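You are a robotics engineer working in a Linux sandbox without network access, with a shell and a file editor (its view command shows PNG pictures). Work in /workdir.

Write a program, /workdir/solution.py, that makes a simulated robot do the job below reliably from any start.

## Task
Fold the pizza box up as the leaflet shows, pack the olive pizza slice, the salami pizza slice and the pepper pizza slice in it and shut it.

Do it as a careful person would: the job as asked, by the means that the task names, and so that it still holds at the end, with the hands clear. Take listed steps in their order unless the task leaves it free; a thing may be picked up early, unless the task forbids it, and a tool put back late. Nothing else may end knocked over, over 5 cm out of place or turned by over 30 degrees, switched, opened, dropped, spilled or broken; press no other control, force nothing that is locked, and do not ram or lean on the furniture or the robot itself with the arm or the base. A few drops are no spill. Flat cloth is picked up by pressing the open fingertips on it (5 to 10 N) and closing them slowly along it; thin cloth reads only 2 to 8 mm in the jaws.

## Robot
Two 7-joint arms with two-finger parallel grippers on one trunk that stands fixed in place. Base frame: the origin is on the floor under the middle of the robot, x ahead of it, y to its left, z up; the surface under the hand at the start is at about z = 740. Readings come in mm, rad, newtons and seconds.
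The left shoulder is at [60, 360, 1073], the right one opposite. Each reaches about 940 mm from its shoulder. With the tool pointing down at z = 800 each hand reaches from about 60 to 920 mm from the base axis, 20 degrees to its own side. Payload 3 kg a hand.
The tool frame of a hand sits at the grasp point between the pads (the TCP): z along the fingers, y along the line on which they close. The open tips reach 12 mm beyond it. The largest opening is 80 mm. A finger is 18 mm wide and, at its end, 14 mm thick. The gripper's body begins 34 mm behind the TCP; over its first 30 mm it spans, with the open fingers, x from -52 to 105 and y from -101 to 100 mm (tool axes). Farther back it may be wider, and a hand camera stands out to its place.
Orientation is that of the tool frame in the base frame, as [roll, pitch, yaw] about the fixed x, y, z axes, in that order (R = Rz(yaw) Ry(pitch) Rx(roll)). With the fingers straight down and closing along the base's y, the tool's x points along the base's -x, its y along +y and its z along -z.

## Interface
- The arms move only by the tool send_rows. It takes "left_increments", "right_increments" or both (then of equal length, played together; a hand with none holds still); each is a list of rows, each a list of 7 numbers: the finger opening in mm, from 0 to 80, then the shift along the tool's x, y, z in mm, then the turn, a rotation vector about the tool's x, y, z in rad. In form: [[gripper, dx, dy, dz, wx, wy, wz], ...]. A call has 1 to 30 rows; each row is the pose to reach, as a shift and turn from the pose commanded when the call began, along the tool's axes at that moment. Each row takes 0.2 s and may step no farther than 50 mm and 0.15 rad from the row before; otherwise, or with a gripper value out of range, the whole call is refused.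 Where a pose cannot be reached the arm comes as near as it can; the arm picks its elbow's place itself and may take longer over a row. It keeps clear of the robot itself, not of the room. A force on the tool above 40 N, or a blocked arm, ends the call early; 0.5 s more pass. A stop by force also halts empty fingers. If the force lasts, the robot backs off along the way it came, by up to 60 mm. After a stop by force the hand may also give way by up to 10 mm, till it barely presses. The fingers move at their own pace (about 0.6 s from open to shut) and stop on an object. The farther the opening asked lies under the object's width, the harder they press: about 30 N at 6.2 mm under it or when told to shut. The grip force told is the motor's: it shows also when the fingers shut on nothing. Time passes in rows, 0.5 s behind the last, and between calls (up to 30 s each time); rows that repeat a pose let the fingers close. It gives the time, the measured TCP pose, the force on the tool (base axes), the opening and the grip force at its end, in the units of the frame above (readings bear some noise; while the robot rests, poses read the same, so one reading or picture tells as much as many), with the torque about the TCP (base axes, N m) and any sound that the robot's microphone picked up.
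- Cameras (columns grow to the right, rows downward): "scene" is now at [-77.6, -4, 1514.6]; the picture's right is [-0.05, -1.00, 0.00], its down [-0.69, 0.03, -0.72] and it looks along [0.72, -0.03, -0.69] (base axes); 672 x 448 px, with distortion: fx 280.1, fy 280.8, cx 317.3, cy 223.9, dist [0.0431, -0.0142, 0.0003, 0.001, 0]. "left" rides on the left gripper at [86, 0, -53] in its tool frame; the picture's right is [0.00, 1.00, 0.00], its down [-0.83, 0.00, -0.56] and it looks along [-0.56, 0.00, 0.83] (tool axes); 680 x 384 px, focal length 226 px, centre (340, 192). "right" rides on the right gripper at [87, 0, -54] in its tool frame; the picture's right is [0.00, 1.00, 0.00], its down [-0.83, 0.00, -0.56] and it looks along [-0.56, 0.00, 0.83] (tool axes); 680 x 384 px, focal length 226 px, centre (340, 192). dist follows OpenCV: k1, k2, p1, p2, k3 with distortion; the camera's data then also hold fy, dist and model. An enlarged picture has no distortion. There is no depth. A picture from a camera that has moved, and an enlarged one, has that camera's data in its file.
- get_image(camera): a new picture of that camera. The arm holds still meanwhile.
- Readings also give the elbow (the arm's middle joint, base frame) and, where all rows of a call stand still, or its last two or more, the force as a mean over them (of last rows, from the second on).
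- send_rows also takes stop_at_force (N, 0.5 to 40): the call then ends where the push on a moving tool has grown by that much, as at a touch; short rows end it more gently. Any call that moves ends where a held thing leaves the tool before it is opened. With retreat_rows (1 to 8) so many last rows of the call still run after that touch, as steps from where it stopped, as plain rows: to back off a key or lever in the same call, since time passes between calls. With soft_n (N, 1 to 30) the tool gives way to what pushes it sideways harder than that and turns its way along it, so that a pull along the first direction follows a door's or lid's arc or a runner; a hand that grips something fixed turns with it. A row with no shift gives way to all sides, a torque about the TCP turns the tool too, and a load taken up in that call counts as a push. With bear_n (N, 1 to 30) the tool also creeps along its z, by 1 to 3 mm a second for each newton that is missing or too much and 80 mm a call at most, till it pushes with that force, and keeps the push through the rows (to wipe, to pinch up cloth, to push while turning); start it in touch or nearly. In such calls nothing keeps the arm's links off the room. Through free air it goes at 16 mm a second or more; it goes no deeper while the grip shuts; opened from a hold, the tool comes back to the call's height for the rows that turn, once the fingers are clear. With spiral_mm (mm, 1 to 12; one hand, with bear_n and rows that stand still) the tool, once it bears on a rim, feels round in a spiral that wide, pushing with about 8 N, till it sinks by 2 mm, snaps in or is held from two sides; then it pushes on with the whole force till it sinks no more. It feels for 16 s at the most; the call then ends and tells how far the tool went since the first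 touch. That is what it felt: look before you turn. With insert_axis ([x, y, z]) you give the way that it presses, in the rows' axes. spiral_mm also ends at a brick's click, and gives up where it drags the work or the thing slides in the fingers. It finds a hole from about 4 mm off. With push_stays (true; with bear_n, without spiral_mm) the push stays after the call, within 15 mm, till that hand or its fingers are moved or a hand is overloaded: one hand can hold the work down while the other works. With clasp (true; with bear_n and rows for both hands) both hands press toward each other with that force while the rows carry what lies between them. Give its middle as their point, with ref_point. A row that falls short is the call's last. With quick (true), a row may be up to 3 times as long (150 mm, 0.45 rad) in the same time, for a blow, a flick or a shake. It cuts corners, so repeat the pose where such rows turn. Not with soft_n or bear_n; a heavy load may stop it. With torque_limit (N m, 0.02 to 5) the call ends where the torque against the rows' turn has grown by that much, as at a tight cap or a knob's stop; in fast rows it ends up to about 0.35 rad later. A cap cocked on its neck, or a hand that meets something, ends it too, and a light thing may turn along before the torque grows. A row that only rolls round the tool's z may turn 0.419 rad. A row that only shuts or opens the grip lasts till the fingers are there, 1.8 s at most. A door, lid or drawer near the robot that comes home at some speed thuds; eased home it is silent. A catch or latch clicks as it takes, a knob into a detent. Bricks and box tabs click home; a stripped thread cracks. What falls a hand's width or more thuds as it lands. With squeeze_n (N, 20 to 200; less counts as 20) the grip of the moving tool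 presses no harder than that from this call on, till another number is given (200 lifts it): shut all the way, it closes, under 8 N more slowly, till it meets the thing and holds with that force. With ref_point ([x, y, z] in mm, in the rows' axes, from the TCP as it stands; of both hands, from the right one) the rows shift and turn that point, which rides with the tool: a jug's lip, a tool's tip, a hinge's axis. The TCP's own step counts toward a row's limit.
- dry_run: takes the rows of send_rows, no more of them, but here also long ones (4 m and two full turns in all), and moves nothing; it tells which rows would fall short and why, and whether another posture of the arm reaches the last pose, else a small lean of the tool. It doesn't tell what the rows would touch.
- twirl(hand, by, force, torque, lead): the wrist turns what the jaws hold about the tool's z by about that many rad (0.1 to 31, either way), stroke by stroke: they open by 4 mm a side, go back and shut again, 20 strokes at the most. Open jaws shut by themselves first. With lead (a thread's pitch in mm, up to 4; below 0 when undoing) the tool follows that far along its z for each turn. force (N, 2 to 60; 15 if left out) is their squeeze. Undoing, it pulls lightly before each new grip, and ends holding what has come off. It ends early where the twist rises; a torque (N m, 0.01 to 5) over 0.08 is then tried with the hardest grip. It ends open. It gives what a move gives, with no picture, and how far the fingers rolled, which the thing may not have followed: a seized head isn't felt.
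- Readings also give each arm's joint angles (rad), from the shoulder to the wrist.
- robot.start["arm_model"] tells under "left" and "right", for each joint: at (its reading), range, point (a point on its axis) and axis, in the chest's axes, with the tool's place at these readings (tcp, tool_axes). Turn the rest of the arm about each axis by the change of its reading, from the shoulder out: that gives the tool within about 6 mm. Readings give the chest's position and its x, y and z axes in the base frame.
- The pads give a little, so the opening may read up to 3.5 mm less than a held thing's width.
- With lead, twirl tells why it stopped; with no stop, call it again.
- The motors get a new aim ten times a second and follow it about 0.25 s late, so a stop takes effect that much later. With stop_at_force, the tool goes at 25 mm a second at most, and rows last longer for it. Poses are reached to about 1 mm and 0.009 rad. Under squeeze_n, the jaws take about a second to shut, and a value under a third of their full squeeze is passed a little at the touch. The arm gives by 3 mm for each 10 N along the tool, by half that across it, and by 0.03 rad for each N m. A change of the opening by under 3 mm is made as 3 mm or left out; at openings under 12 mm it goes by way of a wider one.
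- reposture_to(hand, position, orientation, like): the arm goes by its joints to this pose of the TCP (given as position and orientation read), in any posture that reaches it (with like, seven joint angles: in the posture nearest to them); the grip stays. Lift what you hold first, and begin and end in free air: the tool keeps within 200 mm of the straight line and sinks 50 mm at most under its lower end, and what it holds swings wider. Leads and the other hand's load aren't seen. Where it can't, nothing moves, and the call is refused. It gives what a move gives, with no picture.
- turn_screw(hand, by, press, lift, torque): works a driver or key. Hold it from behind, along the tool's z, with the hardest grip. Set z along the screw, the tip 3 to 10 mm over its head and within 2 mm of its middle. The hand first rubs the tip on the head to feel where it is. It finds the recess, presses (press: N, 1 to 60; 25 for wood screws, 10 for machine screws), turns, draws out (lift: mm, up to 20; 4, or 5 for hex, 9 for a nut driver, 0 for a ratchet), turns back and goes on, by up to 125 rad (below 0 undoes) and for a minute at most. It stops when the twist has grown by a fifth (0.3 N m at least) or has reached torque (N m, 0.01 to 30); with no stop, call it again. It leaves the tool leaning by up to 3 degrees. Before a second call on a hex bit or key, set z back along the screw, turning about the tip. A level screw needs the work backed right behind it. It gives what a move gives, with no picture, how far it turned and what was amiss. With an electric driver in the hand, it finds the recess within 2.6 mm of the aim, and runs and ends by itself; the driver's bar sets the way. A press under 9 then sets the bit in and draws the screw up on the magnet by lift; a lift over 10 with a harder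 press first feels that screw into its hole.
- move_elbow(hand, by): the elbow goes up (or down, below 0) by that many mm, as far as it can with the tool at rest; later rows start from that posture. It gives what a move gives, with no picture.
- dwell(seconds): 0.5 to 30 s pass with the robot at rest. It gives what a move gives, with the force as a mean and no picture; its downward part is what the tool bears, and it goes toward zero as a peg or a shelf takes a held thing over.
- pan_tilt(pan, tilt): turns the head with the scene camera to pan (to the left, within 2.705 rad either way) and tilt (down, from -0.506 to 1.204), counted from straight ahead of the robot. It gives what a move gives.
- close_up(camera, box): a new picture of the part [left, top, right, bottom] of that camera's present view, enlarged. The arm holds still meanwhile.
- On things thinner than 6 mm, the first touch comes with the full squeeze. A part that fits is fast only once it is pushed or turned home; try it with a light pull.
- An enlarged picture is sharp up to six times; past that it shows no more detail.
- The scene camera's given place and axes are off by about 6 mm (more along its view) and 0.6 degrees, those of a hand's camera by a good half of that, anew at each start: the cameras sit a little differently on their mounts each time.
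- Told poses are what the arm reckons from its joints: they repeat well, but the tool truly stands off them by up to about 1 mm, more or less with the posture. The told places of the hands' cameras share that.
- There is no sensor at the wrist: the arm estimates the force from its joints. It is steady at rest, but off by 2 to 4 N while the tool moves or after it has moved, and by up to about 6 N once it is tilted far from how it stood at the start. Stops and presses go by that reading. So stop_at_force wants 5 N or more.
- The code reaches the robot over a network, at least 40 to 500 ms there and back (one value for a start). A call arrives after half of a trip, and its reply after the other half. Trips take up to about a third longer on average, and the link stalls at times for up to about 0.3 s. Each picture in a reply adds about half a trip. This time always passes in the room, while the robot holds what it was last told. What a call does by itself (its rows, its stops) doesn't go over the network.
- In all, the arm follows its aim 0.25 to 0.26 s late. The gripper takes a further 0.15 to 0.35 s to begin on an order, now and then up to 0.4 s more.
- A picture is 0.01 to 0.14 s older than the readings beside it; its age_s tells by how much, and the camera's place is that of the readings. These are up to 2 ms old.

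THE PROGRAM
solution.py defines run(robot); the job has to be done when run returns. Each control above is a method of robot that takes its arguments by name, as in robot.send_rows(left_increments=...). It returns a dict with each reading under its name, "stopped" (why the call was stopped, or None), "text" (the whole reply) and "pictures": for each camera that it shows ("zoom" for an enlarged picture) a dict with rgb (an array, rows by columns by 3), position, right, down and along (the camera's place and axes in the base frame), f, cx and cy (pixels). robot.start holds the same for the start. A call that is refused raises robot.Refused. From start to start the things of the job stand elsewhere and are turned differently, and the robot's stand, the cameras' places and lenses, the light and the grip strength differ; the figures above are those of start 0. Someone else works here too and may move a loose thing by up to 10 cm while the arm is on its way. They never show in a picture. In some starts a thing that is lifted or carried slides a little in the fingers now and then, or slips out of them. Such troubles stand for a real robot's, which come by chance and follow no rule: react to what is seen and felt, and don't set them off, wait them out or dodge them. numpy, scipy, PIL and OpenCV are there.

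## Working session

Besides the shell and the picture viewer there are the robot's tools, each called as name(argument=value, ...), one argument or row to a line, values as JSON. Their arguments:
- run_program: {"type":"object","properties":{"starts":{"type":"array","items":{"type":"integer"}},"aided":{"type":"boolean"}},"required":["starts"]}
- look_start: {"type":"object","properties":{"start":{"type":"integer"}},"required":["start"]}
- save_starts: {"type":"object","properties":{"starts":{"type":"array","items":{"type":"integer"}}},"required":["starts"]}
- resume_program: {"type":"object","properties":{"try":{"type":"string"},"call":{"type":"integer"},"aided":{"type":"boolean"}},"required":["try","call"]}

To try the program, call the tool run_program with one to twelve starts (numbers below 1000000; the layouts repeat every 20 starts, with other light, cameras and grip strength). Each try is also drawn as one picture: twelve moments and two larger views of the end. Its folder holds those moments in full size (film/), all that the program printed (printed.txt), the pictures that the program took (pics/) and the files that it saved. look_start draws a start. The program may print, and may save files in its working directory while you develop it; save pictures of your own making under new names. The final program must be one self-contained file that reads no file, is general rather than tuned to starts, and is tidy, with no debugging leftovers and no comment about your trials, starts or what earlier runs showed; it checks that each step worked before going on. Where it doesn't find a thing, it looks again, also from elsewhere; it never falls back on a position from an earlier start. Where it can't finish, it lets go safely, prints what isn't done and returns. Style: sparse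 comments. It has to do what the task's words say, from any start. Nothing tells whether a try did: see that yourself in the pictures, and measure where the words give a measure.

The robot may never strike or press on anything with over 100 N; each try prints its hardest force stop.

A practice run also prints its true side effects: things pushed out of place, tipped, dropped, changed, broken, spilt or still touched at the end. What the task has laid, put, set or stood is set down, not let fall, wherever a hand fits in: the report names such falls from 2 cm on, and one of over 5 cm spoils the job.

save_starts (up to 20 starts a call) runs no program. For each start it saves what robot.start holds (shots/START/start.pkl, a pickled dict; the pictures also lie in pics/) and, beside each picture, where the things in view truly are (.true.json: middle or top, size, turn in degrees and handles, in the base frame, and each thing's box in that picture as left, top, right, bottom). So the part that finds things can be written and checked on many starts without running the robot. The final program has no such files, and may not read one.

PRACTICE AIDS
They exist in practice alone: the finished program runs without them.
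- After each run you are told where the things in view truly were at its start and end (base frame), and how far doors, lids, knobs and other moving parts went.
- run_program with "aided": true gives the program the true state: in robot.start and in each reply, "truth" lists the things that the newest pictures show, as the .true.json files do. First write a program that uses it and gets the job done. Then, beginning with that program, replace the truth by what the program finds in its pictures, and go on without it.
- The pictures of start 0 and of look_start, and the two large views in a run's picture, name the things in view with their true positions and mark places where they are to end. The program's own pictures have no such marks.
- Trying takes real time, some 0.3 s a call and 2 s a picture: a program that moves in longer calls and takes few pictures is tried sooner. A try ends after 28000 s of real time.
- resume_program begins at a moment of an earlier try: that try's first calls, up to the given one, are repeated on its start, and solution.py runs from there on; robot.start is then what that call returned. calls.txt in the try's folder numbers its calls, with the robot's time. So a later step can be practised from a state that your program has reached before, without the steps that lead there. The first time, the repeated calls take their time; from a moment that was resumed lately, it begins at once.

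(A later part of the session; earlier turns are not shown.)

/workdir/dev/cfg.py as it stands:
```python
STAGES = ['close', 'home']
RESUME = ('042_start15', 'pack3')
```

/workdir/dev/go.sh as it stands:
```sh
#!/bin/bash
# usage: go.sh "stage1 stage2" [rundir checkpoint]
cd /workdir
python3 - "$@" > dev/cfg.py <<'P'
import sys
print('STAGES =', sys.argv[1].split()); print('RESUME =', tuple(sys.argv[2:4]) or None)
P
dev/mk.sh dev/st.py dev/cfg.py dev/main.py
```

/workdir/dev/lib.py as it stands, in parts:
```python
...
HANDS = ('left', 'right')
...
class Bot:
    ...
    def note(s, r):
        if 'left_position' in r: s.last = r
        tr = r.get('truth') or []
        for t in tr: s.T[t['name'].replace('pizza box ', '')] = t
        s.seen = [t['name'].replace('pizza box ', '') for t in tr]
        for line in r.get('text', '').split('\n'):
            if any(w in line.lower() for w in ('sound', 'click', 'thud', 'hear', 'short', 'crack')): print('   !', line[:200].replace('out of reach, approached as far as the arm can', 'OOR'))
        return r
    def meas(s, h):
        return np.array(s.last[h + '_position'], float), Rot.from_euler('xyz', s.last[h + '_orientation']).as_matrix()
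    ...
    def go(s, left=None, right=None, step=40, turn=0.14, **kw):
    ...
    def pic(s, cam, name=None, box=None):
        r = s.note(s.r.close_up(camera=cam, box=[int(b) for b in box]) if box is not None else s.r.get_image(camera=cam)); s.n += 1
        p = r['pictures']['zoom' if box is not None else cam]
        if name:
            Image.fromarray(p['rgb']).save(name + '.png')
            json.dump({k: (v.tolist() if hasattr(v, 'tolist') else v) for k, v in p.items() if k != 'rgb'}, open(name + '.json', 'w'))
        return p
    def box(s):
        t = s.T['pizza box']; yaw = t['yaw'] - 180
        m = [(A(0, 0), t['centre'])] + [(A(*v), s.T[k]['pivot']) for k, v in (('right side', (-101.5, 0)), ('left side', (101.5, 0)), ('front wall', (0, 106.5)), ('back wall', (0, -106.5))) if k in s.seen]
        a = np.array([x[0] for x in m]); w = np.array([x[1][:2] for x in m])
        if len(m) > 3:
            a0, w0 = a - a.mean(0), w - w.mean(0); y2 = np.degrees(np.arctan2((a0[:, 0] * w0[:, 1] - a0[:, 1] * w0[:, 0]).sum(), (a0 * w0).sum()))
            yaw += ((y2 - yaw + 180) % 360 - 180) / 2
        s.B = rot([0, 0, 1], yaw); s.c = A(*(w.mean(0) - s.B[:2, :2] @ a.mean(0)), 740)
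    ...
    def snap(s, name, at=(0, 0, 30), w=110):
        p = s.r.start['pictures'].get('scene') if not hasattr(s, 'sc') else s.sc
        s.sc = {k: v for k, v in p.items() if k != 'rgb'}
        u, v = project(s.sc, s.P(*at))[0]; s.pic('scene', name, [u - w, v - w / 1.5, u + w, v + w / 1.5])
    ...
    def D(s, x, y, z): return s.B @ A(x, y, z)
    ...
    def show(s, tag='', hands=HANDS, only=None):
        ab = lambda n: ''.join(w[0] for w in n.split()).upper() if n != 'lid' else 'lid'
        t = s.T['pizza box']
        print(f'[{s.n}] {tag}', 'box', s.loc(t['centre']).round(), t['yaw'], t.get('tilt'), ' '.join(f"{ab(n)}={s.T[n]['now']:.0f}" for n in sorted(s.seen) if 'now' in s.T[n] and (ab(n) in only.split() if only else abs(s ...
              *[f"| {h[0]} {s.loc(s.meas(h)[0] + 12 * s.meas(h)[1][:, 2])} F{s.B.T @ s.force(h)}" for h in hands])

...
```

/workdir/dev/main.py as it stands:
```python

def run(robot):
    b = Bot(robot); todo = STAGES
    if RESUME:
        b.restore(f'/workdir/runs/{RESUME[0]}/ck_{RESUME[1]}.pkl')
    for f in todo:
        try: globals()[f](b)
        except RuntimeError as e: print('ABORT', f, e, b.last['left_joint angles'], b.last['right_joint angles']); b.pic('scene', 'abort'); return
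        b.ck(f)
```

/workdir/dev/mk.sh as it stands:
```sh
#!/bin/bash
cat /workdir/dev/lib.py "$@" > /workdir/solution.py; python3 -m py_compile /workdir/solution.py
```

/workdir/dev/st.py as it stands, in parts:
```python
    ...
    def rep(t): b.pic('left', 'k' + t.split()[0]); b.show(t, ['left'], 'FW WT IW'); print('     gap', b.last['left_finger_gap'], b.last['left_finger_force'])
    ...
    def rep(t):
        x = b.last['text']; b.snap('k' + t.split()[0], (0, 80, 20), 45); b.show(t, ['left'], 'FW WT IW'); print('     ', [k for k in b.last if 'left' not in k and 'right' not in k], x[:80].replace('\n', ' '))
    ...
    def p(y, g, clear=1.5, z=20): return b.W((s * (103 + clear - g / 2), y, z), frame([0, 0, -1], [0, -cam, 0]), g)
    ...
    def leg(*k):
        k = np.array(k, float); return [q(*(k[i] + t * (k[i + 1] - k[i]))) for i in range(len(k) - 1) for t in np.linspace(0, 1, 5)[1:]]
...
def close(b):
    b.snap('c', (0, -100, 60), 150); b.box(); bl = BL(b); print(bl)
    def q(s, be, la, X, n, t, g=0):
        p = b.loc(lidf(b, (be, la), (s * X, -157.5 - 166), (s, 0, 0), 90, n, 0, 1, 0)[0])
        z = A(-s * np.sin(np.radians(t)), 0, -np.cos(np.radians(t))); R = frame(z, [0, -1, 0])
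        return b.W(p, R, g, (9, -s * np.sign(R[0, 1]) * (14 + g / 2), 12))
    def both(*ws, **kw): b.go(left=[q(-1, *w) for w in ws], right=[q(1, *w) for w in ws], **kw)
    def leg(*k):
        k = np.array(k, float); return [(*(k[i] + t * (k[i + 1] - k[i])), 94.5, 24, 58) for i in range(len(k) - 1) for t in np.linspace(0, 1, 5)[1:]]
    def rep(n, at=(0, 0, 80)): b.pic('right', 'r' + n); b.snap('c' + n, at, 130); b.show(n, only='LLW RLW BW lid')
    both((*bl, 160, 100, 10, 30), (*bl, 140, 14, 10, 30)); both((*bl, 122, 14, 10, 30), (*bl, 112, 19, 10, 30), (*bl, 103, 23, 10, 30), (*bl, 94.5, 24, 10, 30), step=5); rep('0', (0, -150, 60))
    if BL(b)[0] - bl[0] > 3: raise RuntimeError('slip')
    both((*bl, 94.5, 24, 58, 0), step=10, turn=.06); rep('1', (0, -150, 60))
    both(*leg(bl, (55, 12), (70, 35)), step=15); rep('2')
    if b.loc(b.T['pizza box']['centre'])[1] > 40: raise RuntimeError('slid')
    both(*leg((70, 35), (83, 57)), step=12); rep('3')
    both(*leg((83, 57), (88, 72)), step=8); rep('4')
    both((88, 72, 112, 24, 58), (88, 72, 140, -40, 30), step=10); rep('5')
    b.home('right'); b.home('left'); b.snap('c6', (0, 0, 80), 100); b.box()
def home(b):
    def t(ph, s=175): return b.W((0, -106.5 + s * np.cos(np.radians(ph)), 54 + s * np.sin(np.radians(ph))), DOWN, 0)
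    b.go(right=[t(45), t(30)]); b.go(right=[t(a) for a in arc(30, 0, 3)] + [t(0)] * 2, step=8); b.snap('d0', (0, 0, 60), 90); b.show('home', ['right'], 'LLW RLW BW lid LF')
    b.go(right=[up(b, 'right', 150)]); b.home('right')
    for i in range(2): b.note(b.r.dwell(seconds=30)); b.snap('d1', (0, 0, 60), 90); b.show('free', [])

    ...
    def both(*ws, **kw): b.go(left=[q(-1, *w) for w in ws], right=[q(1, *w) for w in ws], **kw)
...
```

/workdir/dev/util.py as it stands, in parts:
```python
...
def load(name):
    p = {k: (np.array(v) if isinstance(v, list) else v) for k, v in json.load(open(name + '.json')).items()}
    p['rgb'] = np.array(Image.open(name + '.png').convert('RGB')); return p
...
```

View /workdir/m.png

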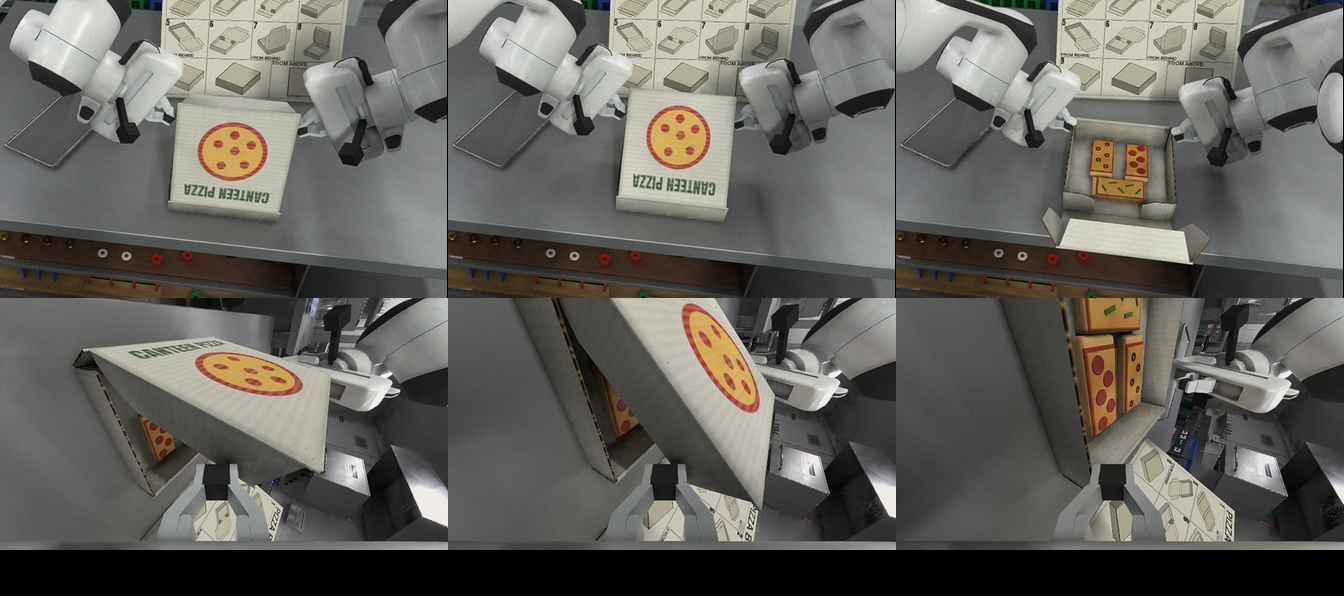

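```bash
cd /workdir && python3 - <<'E'
s=open('dev/st.py').read()
a=s.index("    both(*leg((70, 35), (83, 57)), step=12); rep('3')"); b=s.index("def home(b):")
s=s[:a]+'''    for i, w in enumerate(((77, 46), (83, 57), (85, 60), (87, 63), (88, 66), (89, 69), (90, 72))):
        both((*w, 94.5, 24, 58), step=8); b.pic('left', f'l{i}'); sn = b.seen; b.pic('right', f'r{i}'); sn = sn + b.seen; b.snap('x'); b.seen = list(set(b.seen + sn))
        b.show(str(w), only='LLW RLW BW lid LBE RBE LS RS')
    raise RuntimeError('end')
'''+s[b:]
open('dev/st.py','w').write(s)
E
dev/go.sh "close home" 042_start15 pack3
```

```text
(no output)
```

```bash
cd /workdir && ls runs | tail -3 && grep -n "for i, w in enumerate" solution.py && grep -n "^STAGES\|^RESUME" solution.py
```

```text
043_start15
044_start15
045_start15
465:    for i, w in enumerate(((77, 46), (83, 57), (85, 60), (87, 63), (88, 66), (89, 69), (90, 72))):
495:STAGES = ['close', 'home']
496:RESUME = ('042_start15', 'pack3')
```

resume_program(
  try="042_start15",
  call=173,
  aided=true,
)

```text
start 15: the program ran to its end; ended at 448 s after 40 calls; force stops 0; side effects: pizza box right dust is still touched; pizza box left dust is still touched; picture: runs/046_start15/film.png
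truly, at the start (base frame, mm): pizza box middle [637.0, -25.0, 741.0], turned 180.0 degrees; olive pizza slice middle [870.0, 259.0, 753.0], turned 64.0 degrees; pizza box inside top [637.0, -26.0, 743.0], turned 180.0 degrees; salami pizza slice middle [792.0, 292.0, 753.0], turned 67.0 degrees; pepper pizza slice middle [715.0, 324.0, 753.0], turned 70.0 degrees; pizza box right back ear middle [509.0, -156.0, 741.0], turned to 0.0 degrees (shut 90.0, open 0.0); pizza box back wall middle [636.0, -157.0, 741.0], turned to -0.0 degrees (shut 90.0, open 0.0); pizza box right lid wing middle [519.0, -287.0, 741.0], turned to 0.0 degrees (shut 90.0, open 0.0); pizza box right side middle [509.0, -24.0, 741.0], turned to -0.0 degrees (shut 90.0, open 0.0); pizza box lid middle [636.0, -284.0, 741.0], turned to 0.0 degrees (shut 90.0, open 0.0); pizza box left back ear middle [763.0, -157.0, 741.0], turned to 0.0 degrees (shut 90.0, open 0.0); pizza box left lid wing middle [753.0, -288.0, 741.0], turned to 0.0 degrees (shut 90.0, open 0.0); pizza box inner wall middle [637.0, 165.0, 741.0], turned to 0.0 degrees (shut 90.0, open 0.0); pizza box lid flap middle [636.0, -406.0, 741.0], turned to 0.0 degrees (shut 90.0, open 0.0); pizza box left side middle [764.0, -25.0, 741.0], turned to 0.0 degrees (shut 90.0, open 0.0); pizza box right front ear middle [510.0, 108.0, 741.0], turned to -0.0 degrees (shut 90.0, open 0.0)
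truly, at the end (base frame, mm): pizza box middle [670.0, -61.0, 741.0], turned 89.0 degrees; olive pizza slice middle [702.0, -26.0, 752.0], turned 179.0 degrees; salami pizza slice middle [699.0, -98.0, 752.0], turned 179.0 degrees; pizza box right lid wing middle [667.0, 35.0, 814.0], turned to 94.0 degrees (shut 90.0, open 0.0); pizza box left lid wing middle [665.0, -157.0, 814.0], turned to 92.1 degrees (shut 90.0, open 0.0); pizza box right side middle [672.0, 40.0, 767.0], turned to 91.2 degrees (shut 90.0, open 0.0); pizza box left side middle [669.0, -162.0, 767.0], turned to 91.3 degrees (shut 90.0, open 0.0); pizza box lid flap middle [755.0, -62.0, 850.0], turned to 94.3 degrees (shut 90.0, open 0.0); pizza box inner wall middle [770.0, -62.0, 769.0], turned to 98.3 degrees (shut 90.0, open 0.0); pizza box front wall middle [777.0, -63.0, 767.0], turned to 89.5 degrees (shut 90.0, open 0.0); pizza box lid middle [655.0, -61.0, 831.0], turned to 70.6 degrees (shut 90.0, open 0.0); pizza box back wall middle [562.0, -59.0, 767.0], turned to 87.0 degrees (shut 90.0, open 0.0); pizza tray middle [792.0, 292.0, 745.0], turned 67.0 degrees; pizza box leaflet middle [1018.0, -107.0, 873.0], turned -85.0 degrees; small drive wheel middle [725.0, -210.0, 442.0], turned -90.0 degrees; small drive wheel middle [725.0, -120.0, 442.0], turned -90.0 degrees
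truly, parts that move: pizza box right back ear turns from 90 (shut) to 0 (open) degrees: 0 at the start, 0 to 110.3 on the way, 89.5 at the end; pizza box back wall turns from 90 (shut) to 0 (open) degrees: -0 at the start, -0 to 87 on the way, 87 at the end; pizza box right lid wing turns from 90 (shut) to 0 (open) degrees: 0 at the start, 0 to 96.7 on the way, 94 at the end; pizza box right side turns from 90 (shut) to 0 (open) degrees: -0 at the start, -0 to 91.5 on the way, 91.2 at the end; pizza box lid turns from 90 (shut) to 0 (open) degrees: 0 at the start, -2.3 to 70.7 on the way, 70.6 at the end; pizza box left back ear turns from 90 (shut) to 0 (open) degrees: 0 at the start, 0 to 89.5 on the way, 89.5 at the end; pizza box left lid wing turns from 90 (shut) to 0 (open) degrees: 0 at the start, 0 to 95.9 on the way, 92.1 at the end; pizza box inner wall turns from 90 (shut) to 0 (open) degrees: 0 at the start, 0 to 98.3 on the way, 98.3 at the end
(19.9, -1.4)
[138] 0 box [ 0. -0.  2.] 90.0 0 BW=20 LLW=95 lid=-2 RLW=95 | l [-124.5 -295.2   89.6] F[-5.4 -2.1  0.7] | r [ 122.8 -296.3   90. ] F[ 5.9 -0.3 -1.4]
[141] 1 box [-1.  1.  1.] 90.0 0 BW=20 LLW=96 lid=-2 RLW=95 | l [-103.4 -294.5   82.6] F[-3.8 -2.2  2.3] | r [ 101.7 -295.2   83.6] F[ 4.9 -0.9  3. ]
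[144] 2 box [ 1. 10.  1.] 89.0 0 BW=70 LLW=94 lid=31 RLW=91 | l [-103.9  -48.2  192.6] F[-3.6 -1.   1.5] | r [103.6 -48.6 193.7] F[ 4.6 -3.1  6.3]
[148] (77, 46) box [ 0. 10.  1.] 89.0 0 BW=75 LBE=89 LLW=93 LS=91 lid=46 RBE=88 RLW=91 RS=89 | l [-103.9    2.6  165.7] F[-3.4 -1.1 -0.7] | r [103.5   2.  167.1] F[ 4.  -1.1  4.2]
[152] (83, 57) box [ 0. 10.  1.] 89.0 0 LBE=89 LLW=94 LS=91 lid=58 RBE=98 RLW=92 RS=90 | l [-103.5   39.8  130.1] F[-2.2 -1.9  4.3] | r [103.4  38.7 130.9] F[ 4.1 -0.5  5.4]
[156] (85, 60) box [-1. 10.  1.] 89.0 0 LBE=89 LLW=92 LS=91 lid=59 RBE=108 RLW=94 RS=91 | l [-103.5   48.1  117.1] F[-2.2 -1.   1.7] | r [103.1  48.1 118.5] F[ 3.4 -1.1  5.5]
[160] (87, 63) box [-3. 11.  1.] 89.0 0 LBE=89 LLW=91 LS=91 lid=61 RBE=89 RLW=95 RS=91 | l [-103.    56.   103.4] F[-3.1 -0.1  1.7] | r [102.6  55.6 105.2] F[ 3.3 -0.7  4.7]
[164] (88, 66) box [-2. 11.  1.] 89.0 0 LBE=89 LLW=92 LS=91 lid=65 RBE=89 RLW=95 RS=91 | l [-103.2   60.2   91.9] F[-3.8 -1.   1.2] | r [102.4  60.   93.1] F[ 3.5 -1.4  2.5]
[168] (89, 69) box [-2. 10.  1.] 89.0 0 LBE=90 LLW=92 LS=91 lid=68 RBE=90 RLW=94 RS=91 | l [-103.6   64.7   80.9] F[-2.  -1.   0.6] | r [102.6  63.9  81.4] F[ 3.1 -2.3  3. ]
[172] (90, 72) box [-2. 10.  1.] 89.0 0 LBE=90 LLW=92 LS=91 lid=71 RBE=90 RLW=94 RS=91 | l [-103.5   68.2   69.6] F[-3.5 -1.6  2.2] | r [102.6  67.4  69.4] F[ 3.3 -1.9  2.3]
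ABORT close end [-0.072, 0.979, 0.456, 1.504, 0.969, 0.78, -0.583] [0.173, 0.869, -0.138, 1.571, 1.328, 1.183, -0.787]
```

```bash
cd /workdir
cat >> dev/st.py <<'E'

def rel(b):
    for h in HANDS: b.cmd[h] = b.meas(h); b.grip[h] = 0
    b.go(**{h: [(b.cmd[h][0] + b.D(s * 18, 0, 0), None), (b.cmd[h][0] + b.D(s * 50, 0, 70), None)] for h, s in (('left', -1), ('right', 1))}, step=8)
    b.snap('c5', (0, 0, 60), 100); b.show('free', [])
    b.home('right'); b.home('left'); b.note(b.r.dwell(seconds=20)); b.snap('c6', (0, 0, 60), 100); b.show('free', []); b.box()
E
tail -3 runs/046_start15/calls.txt; dev/go.sh "rel home" 042_start15 pack3
```

```text
211 446.5 s get_image
212 447.1 s close_up
213 447.6 s get_image
```

resume_program(
  try="046_start15",
  call=212,
  aided=true,
)

```text
start 15: the program ran to its end; ended at 555 s after 15 calls; force stops 0; side effects: none; picture: runs/047_start15/film.png
truly, at the start (base frame, mm): pizza box middle [637.0, -25.0, 741.0], turned 180.0 degrees; olive pizza slice middle [870.0, 259.0, 753.0], turned 64.0 degrees; pizza box inside top [637.0, -26.0, 743.0], turned 180.0 degrees; salami pizza slice middle [792.0, 292.0, 753.0], turned 67.0 degrees; pepper pizza slice middle [715.0, 324.0, 753.0], turned 70.0 degrees; pizza box right back ear middle [509.0, -156.0, 741.0], turned to 0.0 degrees (shut 90.0, open 0.0); pizza box back wall middle [636.0, -157.0, 741.0], turned to -0.0 degrees (shut 90.0, open 0.0); pizza box right lid wing middle [519.0, -287.0, 741.0], turned to 0.0 degrees (shut 90.0, open 0.0); pizza box right side middle [509.0, -24.0, 741.0], turned to -0.0 degrees (shut 90.0, open 0.0); pizza box lid middle [636.0, -284.0, 741.0], turned to 0.0 degrees (shut 90.0, open 0.0);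 pizza box left back ear middle [763.0, -157.0, 741.0], turned to 0.0 degrees (shut 90.0, open 0.0); pizza box left lid wing middle [753.0, -288.0, 741.0], turned to 0.0 degrees (shut 90.0, open 0.0); pizza box inner wall middle [637.0, 165.0, 741.0], turned to 0.0 degrees (shut 90.0, open 0.0); pizza box lid flap middle [636.0, -406.0, 741.0], turned to 0.0 degrees (shut 90.0, open 0.0); pizza box left side middle [764.0, -25.0, 741.0], turned to 0.0 degrees (shut 90.0, open 0.0); pizza box right front ear middle [510.0, 108.0, 741.0], turned to -0.0 degrees (shut 90.0, open 0.0)
truly, at the end (base frame, mm): pizza box middle [670.0, -61.0, 741.0], turned 89.0 degrees; olive pizza slice middle [702.0, -27.0, 752.0], turned 179.0 degrees; pizza box inside top [669.0, -61.0, 743.0], turned 89.0 degrees; salami pizza slice middle [699.0, -98.0, 752.0], turned 179.0 degrees; pepper pizza slice middle [622.0, -61.0, 752.0], turned 90.0 degrees; pizza box left back ear middle [566.0, -133.0, 767.0], turned to 90.0 degrees (shut 90.0, open 0.0); pizza box left lid wing middle [668.0, -159.0, 772.0], turned to 87.9 degrees (shut 90.0, open 0.0); pizza box left side middle [669.0, -163.0, 767.0], turned to 89.8 degrees (shut 90.0, open 0.0); pizza box right back ear middle [568.0, 13.0, 767.0], turned to 90.3 degrees (shut 90.0, open 0.0); pizza box back wall middle [564.0, -60.0, 767.0], turned to 90.5 degrees (shut 90.0, open 0.0); pizza box lid middle [666.0, -61.0, 793.0], turned to 89.5 degrees (shut 90.0, open 0.0); pizza box right lid wing middle [671.0, 36.0, 772.0], turned to 87.8 degrees (shut 90.0, open 0.0); pizza box right side middle [672.0, 40.0, 767.0], turned to 89.2 degrees (shut 90.0, open 0.0); pizza tray middle [792.0, 292.0, 745.0], turned 67.0 degrees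; pizza box wall top middle [774.0, -63.0, 793.0], turned to 80.8 degrees (shut 90.0, open 0.0); pizza box lid flap middle [766.0, -63.0, 772.0], turned to 94.1 degrees (shut 90.0, open 0.0)
truly, parts that move: pizza box right back ear turns from 90 (shut) to 0 (open) degrees: 0 at the start, 0 to 110.3 on the way, 90.3 at the end; pizza box back wall turns from 90 (shut) to 0 (open) degrees: -0 at the start, -0 to 90.5 on the way, 90.5 at the end; pizza box right lid wing turns from 90 (shut) to 0 (open) degrees: 0 at the start, 0 to 96.7 on the way, 87.8 at the end; pizza box right side turns from 90 (shut) to 0 (open) degrees: -0 at the start, -0 to 91.5 on the way, 89.2 at the end; pizza box lid turns from 90 (shut) to 0 (open) degrees: 0 at the start, -2.3 to 89.5 on the way, 89.5 at the end; pizza box left back ear turns from 90 (shut) to 0 (open) degrees: 0 at the start, 0 to 90 on the way, 90 at the end; pizza box left lid wing turns from 90 (shut) to 0 (open) degrees: 0 at the start, 0 to 95.9 on the way, 87.9 at the end; pizza box inner wall turns from 90 (shut) to 0 (open) degrees: 0 at the start, 0 to 98.3 on the way, 98.3 at the end
[135] free box [-2. 10.  1.] 89.0 0 FW=90 IW=98 LBE=89 LLW=88 LS=90 lid=71 LF=94 RBE=89 RLW=87 RS=89 WT=81
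[136] free box [-2. 10.  1.] 89.0 0 BW=87 LBE=89 LLW=88 LS=90 lid=71 LF=94 RBE=89 RLW=87 RS=89 WT=81
== checkpoint rel t=477.1
[139] home box [-0. -0.  1.] 89.0 0 BW=90 LLW=88 lid=90 LF=94 RLW=88 | r [-0.3 68.1 54.5] F[-0.7 -0.   2. ]
[141] free box [-0. -0.  1.] 89.0 0 BW=90 LBE=90 LLW=88 LS=90 lid=90 LF=94 RBE=90 RLW=88 RS=89 WT=81
[142] free box [-0. -0.  1.] 89.0 0 BW=90 LBE=90 LLW=88 LS=90 lid=90 LF=94 RBE=90 RLW=88 RS=89 WT=81
== checkpoint home t=554.3
```

```bash
cd /workdir
cp dev/st.py dev/st_explore.py; python3 - <<'E'
from PIL import Image
m=Image.new('RGB',(5*300,4*170))
for s in range(20):
    m.paste(Image.open(f'/workdir/shots/{s}/pics/000_scene.png').crop((200,140,500,310)),(s%5*300,s//5*170))
m.save('/workdir/m.png')
E
```

```text
(no output)
```

View /workdir/m.png

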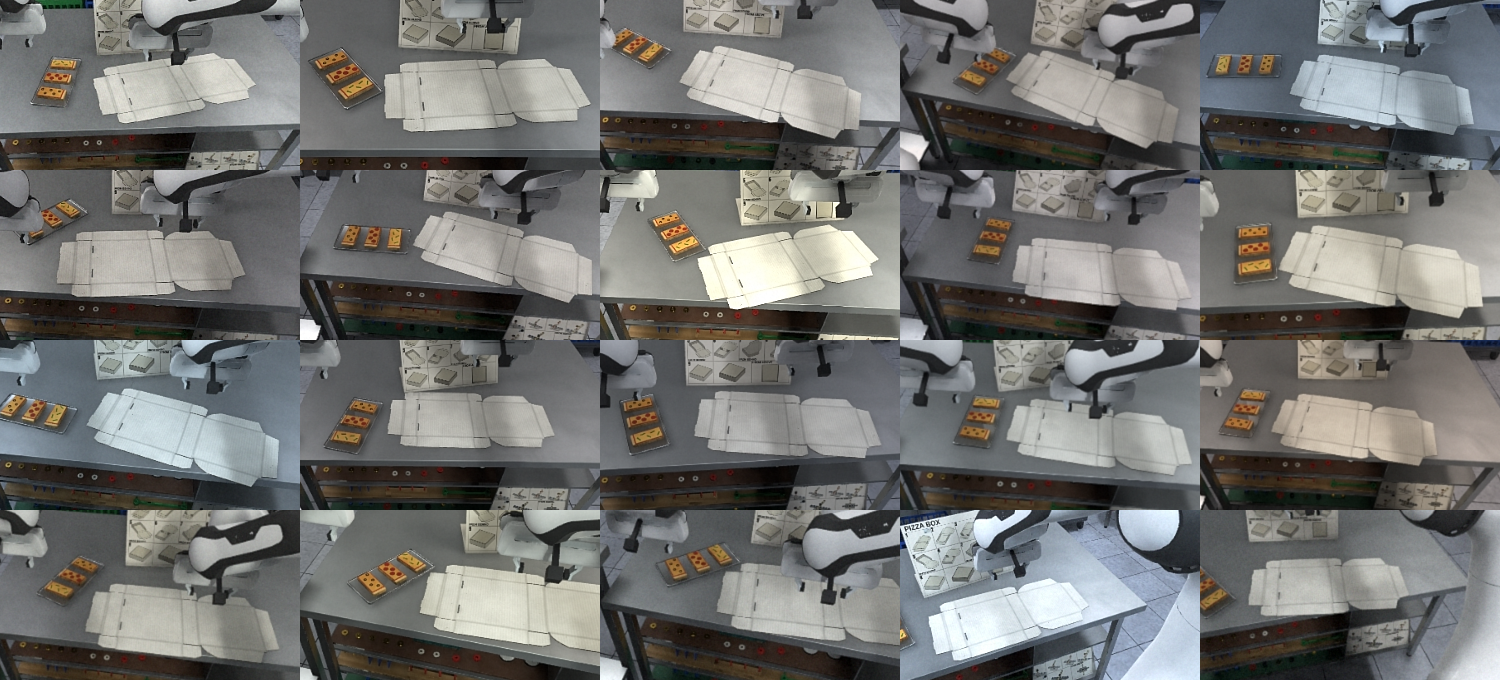

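```bash
cd /workdir && ls runs/047_start15/pics | head -8; ls runs/047_start15/pics | wc -l; python3 - <<'E'
import pickle, json, numpy as np
np.set_printoptions(precision=2,suppress=True,linewidth=200)
for s in range(20):
    d=pickle.load(open(f'shots/{s}/start.pkl','rb')); p=d['pictures']['scene']; l=d['pictures']['left']
    t=json.load(open(f'shots/{s}/pics/000_scene.true.json'))
    z=[x['foot_top_z'] for x in t if x['name']=='pizza box']
    print(s, np.array(p['position']).round(), round(p['f']), p['rgb'].shape[:2], d['head pan, tilt'], z, round(l['f']), l['rgb'].shape[:2], 'dist' in l, np.array(d['left_position']).round(), np.array(d['right_position']).round(), d['chest position'])
print(list(d), list(p), list(l))
E
```

```text
269_zoom.json
269_zoom.png
271_zoom.json
271_zoom.png
276_zoom.json
276_zoom.png
280_zoom.json
280_zoom.png
12Traceback (most recent call last):
  File "<stdin>", line 6, in <module>
TypeError: string indices must be integers, not 'str'
```

```bash
cd /workdir && ls && wc -l dev/*.py
```

```text
__pycache__
dev
lay.py
m.png
m2.png
pics
runs
shots
solution.py
start0
    2 dev/cfg.py
   33 dev/e1.py
   14 dev/e2.py
   24 dev/e3.py
   22 dev/e4.py
   26 dev/e5.py
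   26 dev/e6.py
   17 dev/e7.py
   23 dev/kin.py
  134 dev/lib.py
    9 dev/main.py
   10 dev/mont.py
  366 dev/st.py
  366 dev/st_explore.py
   19 dev/util.py
 1091 total
```

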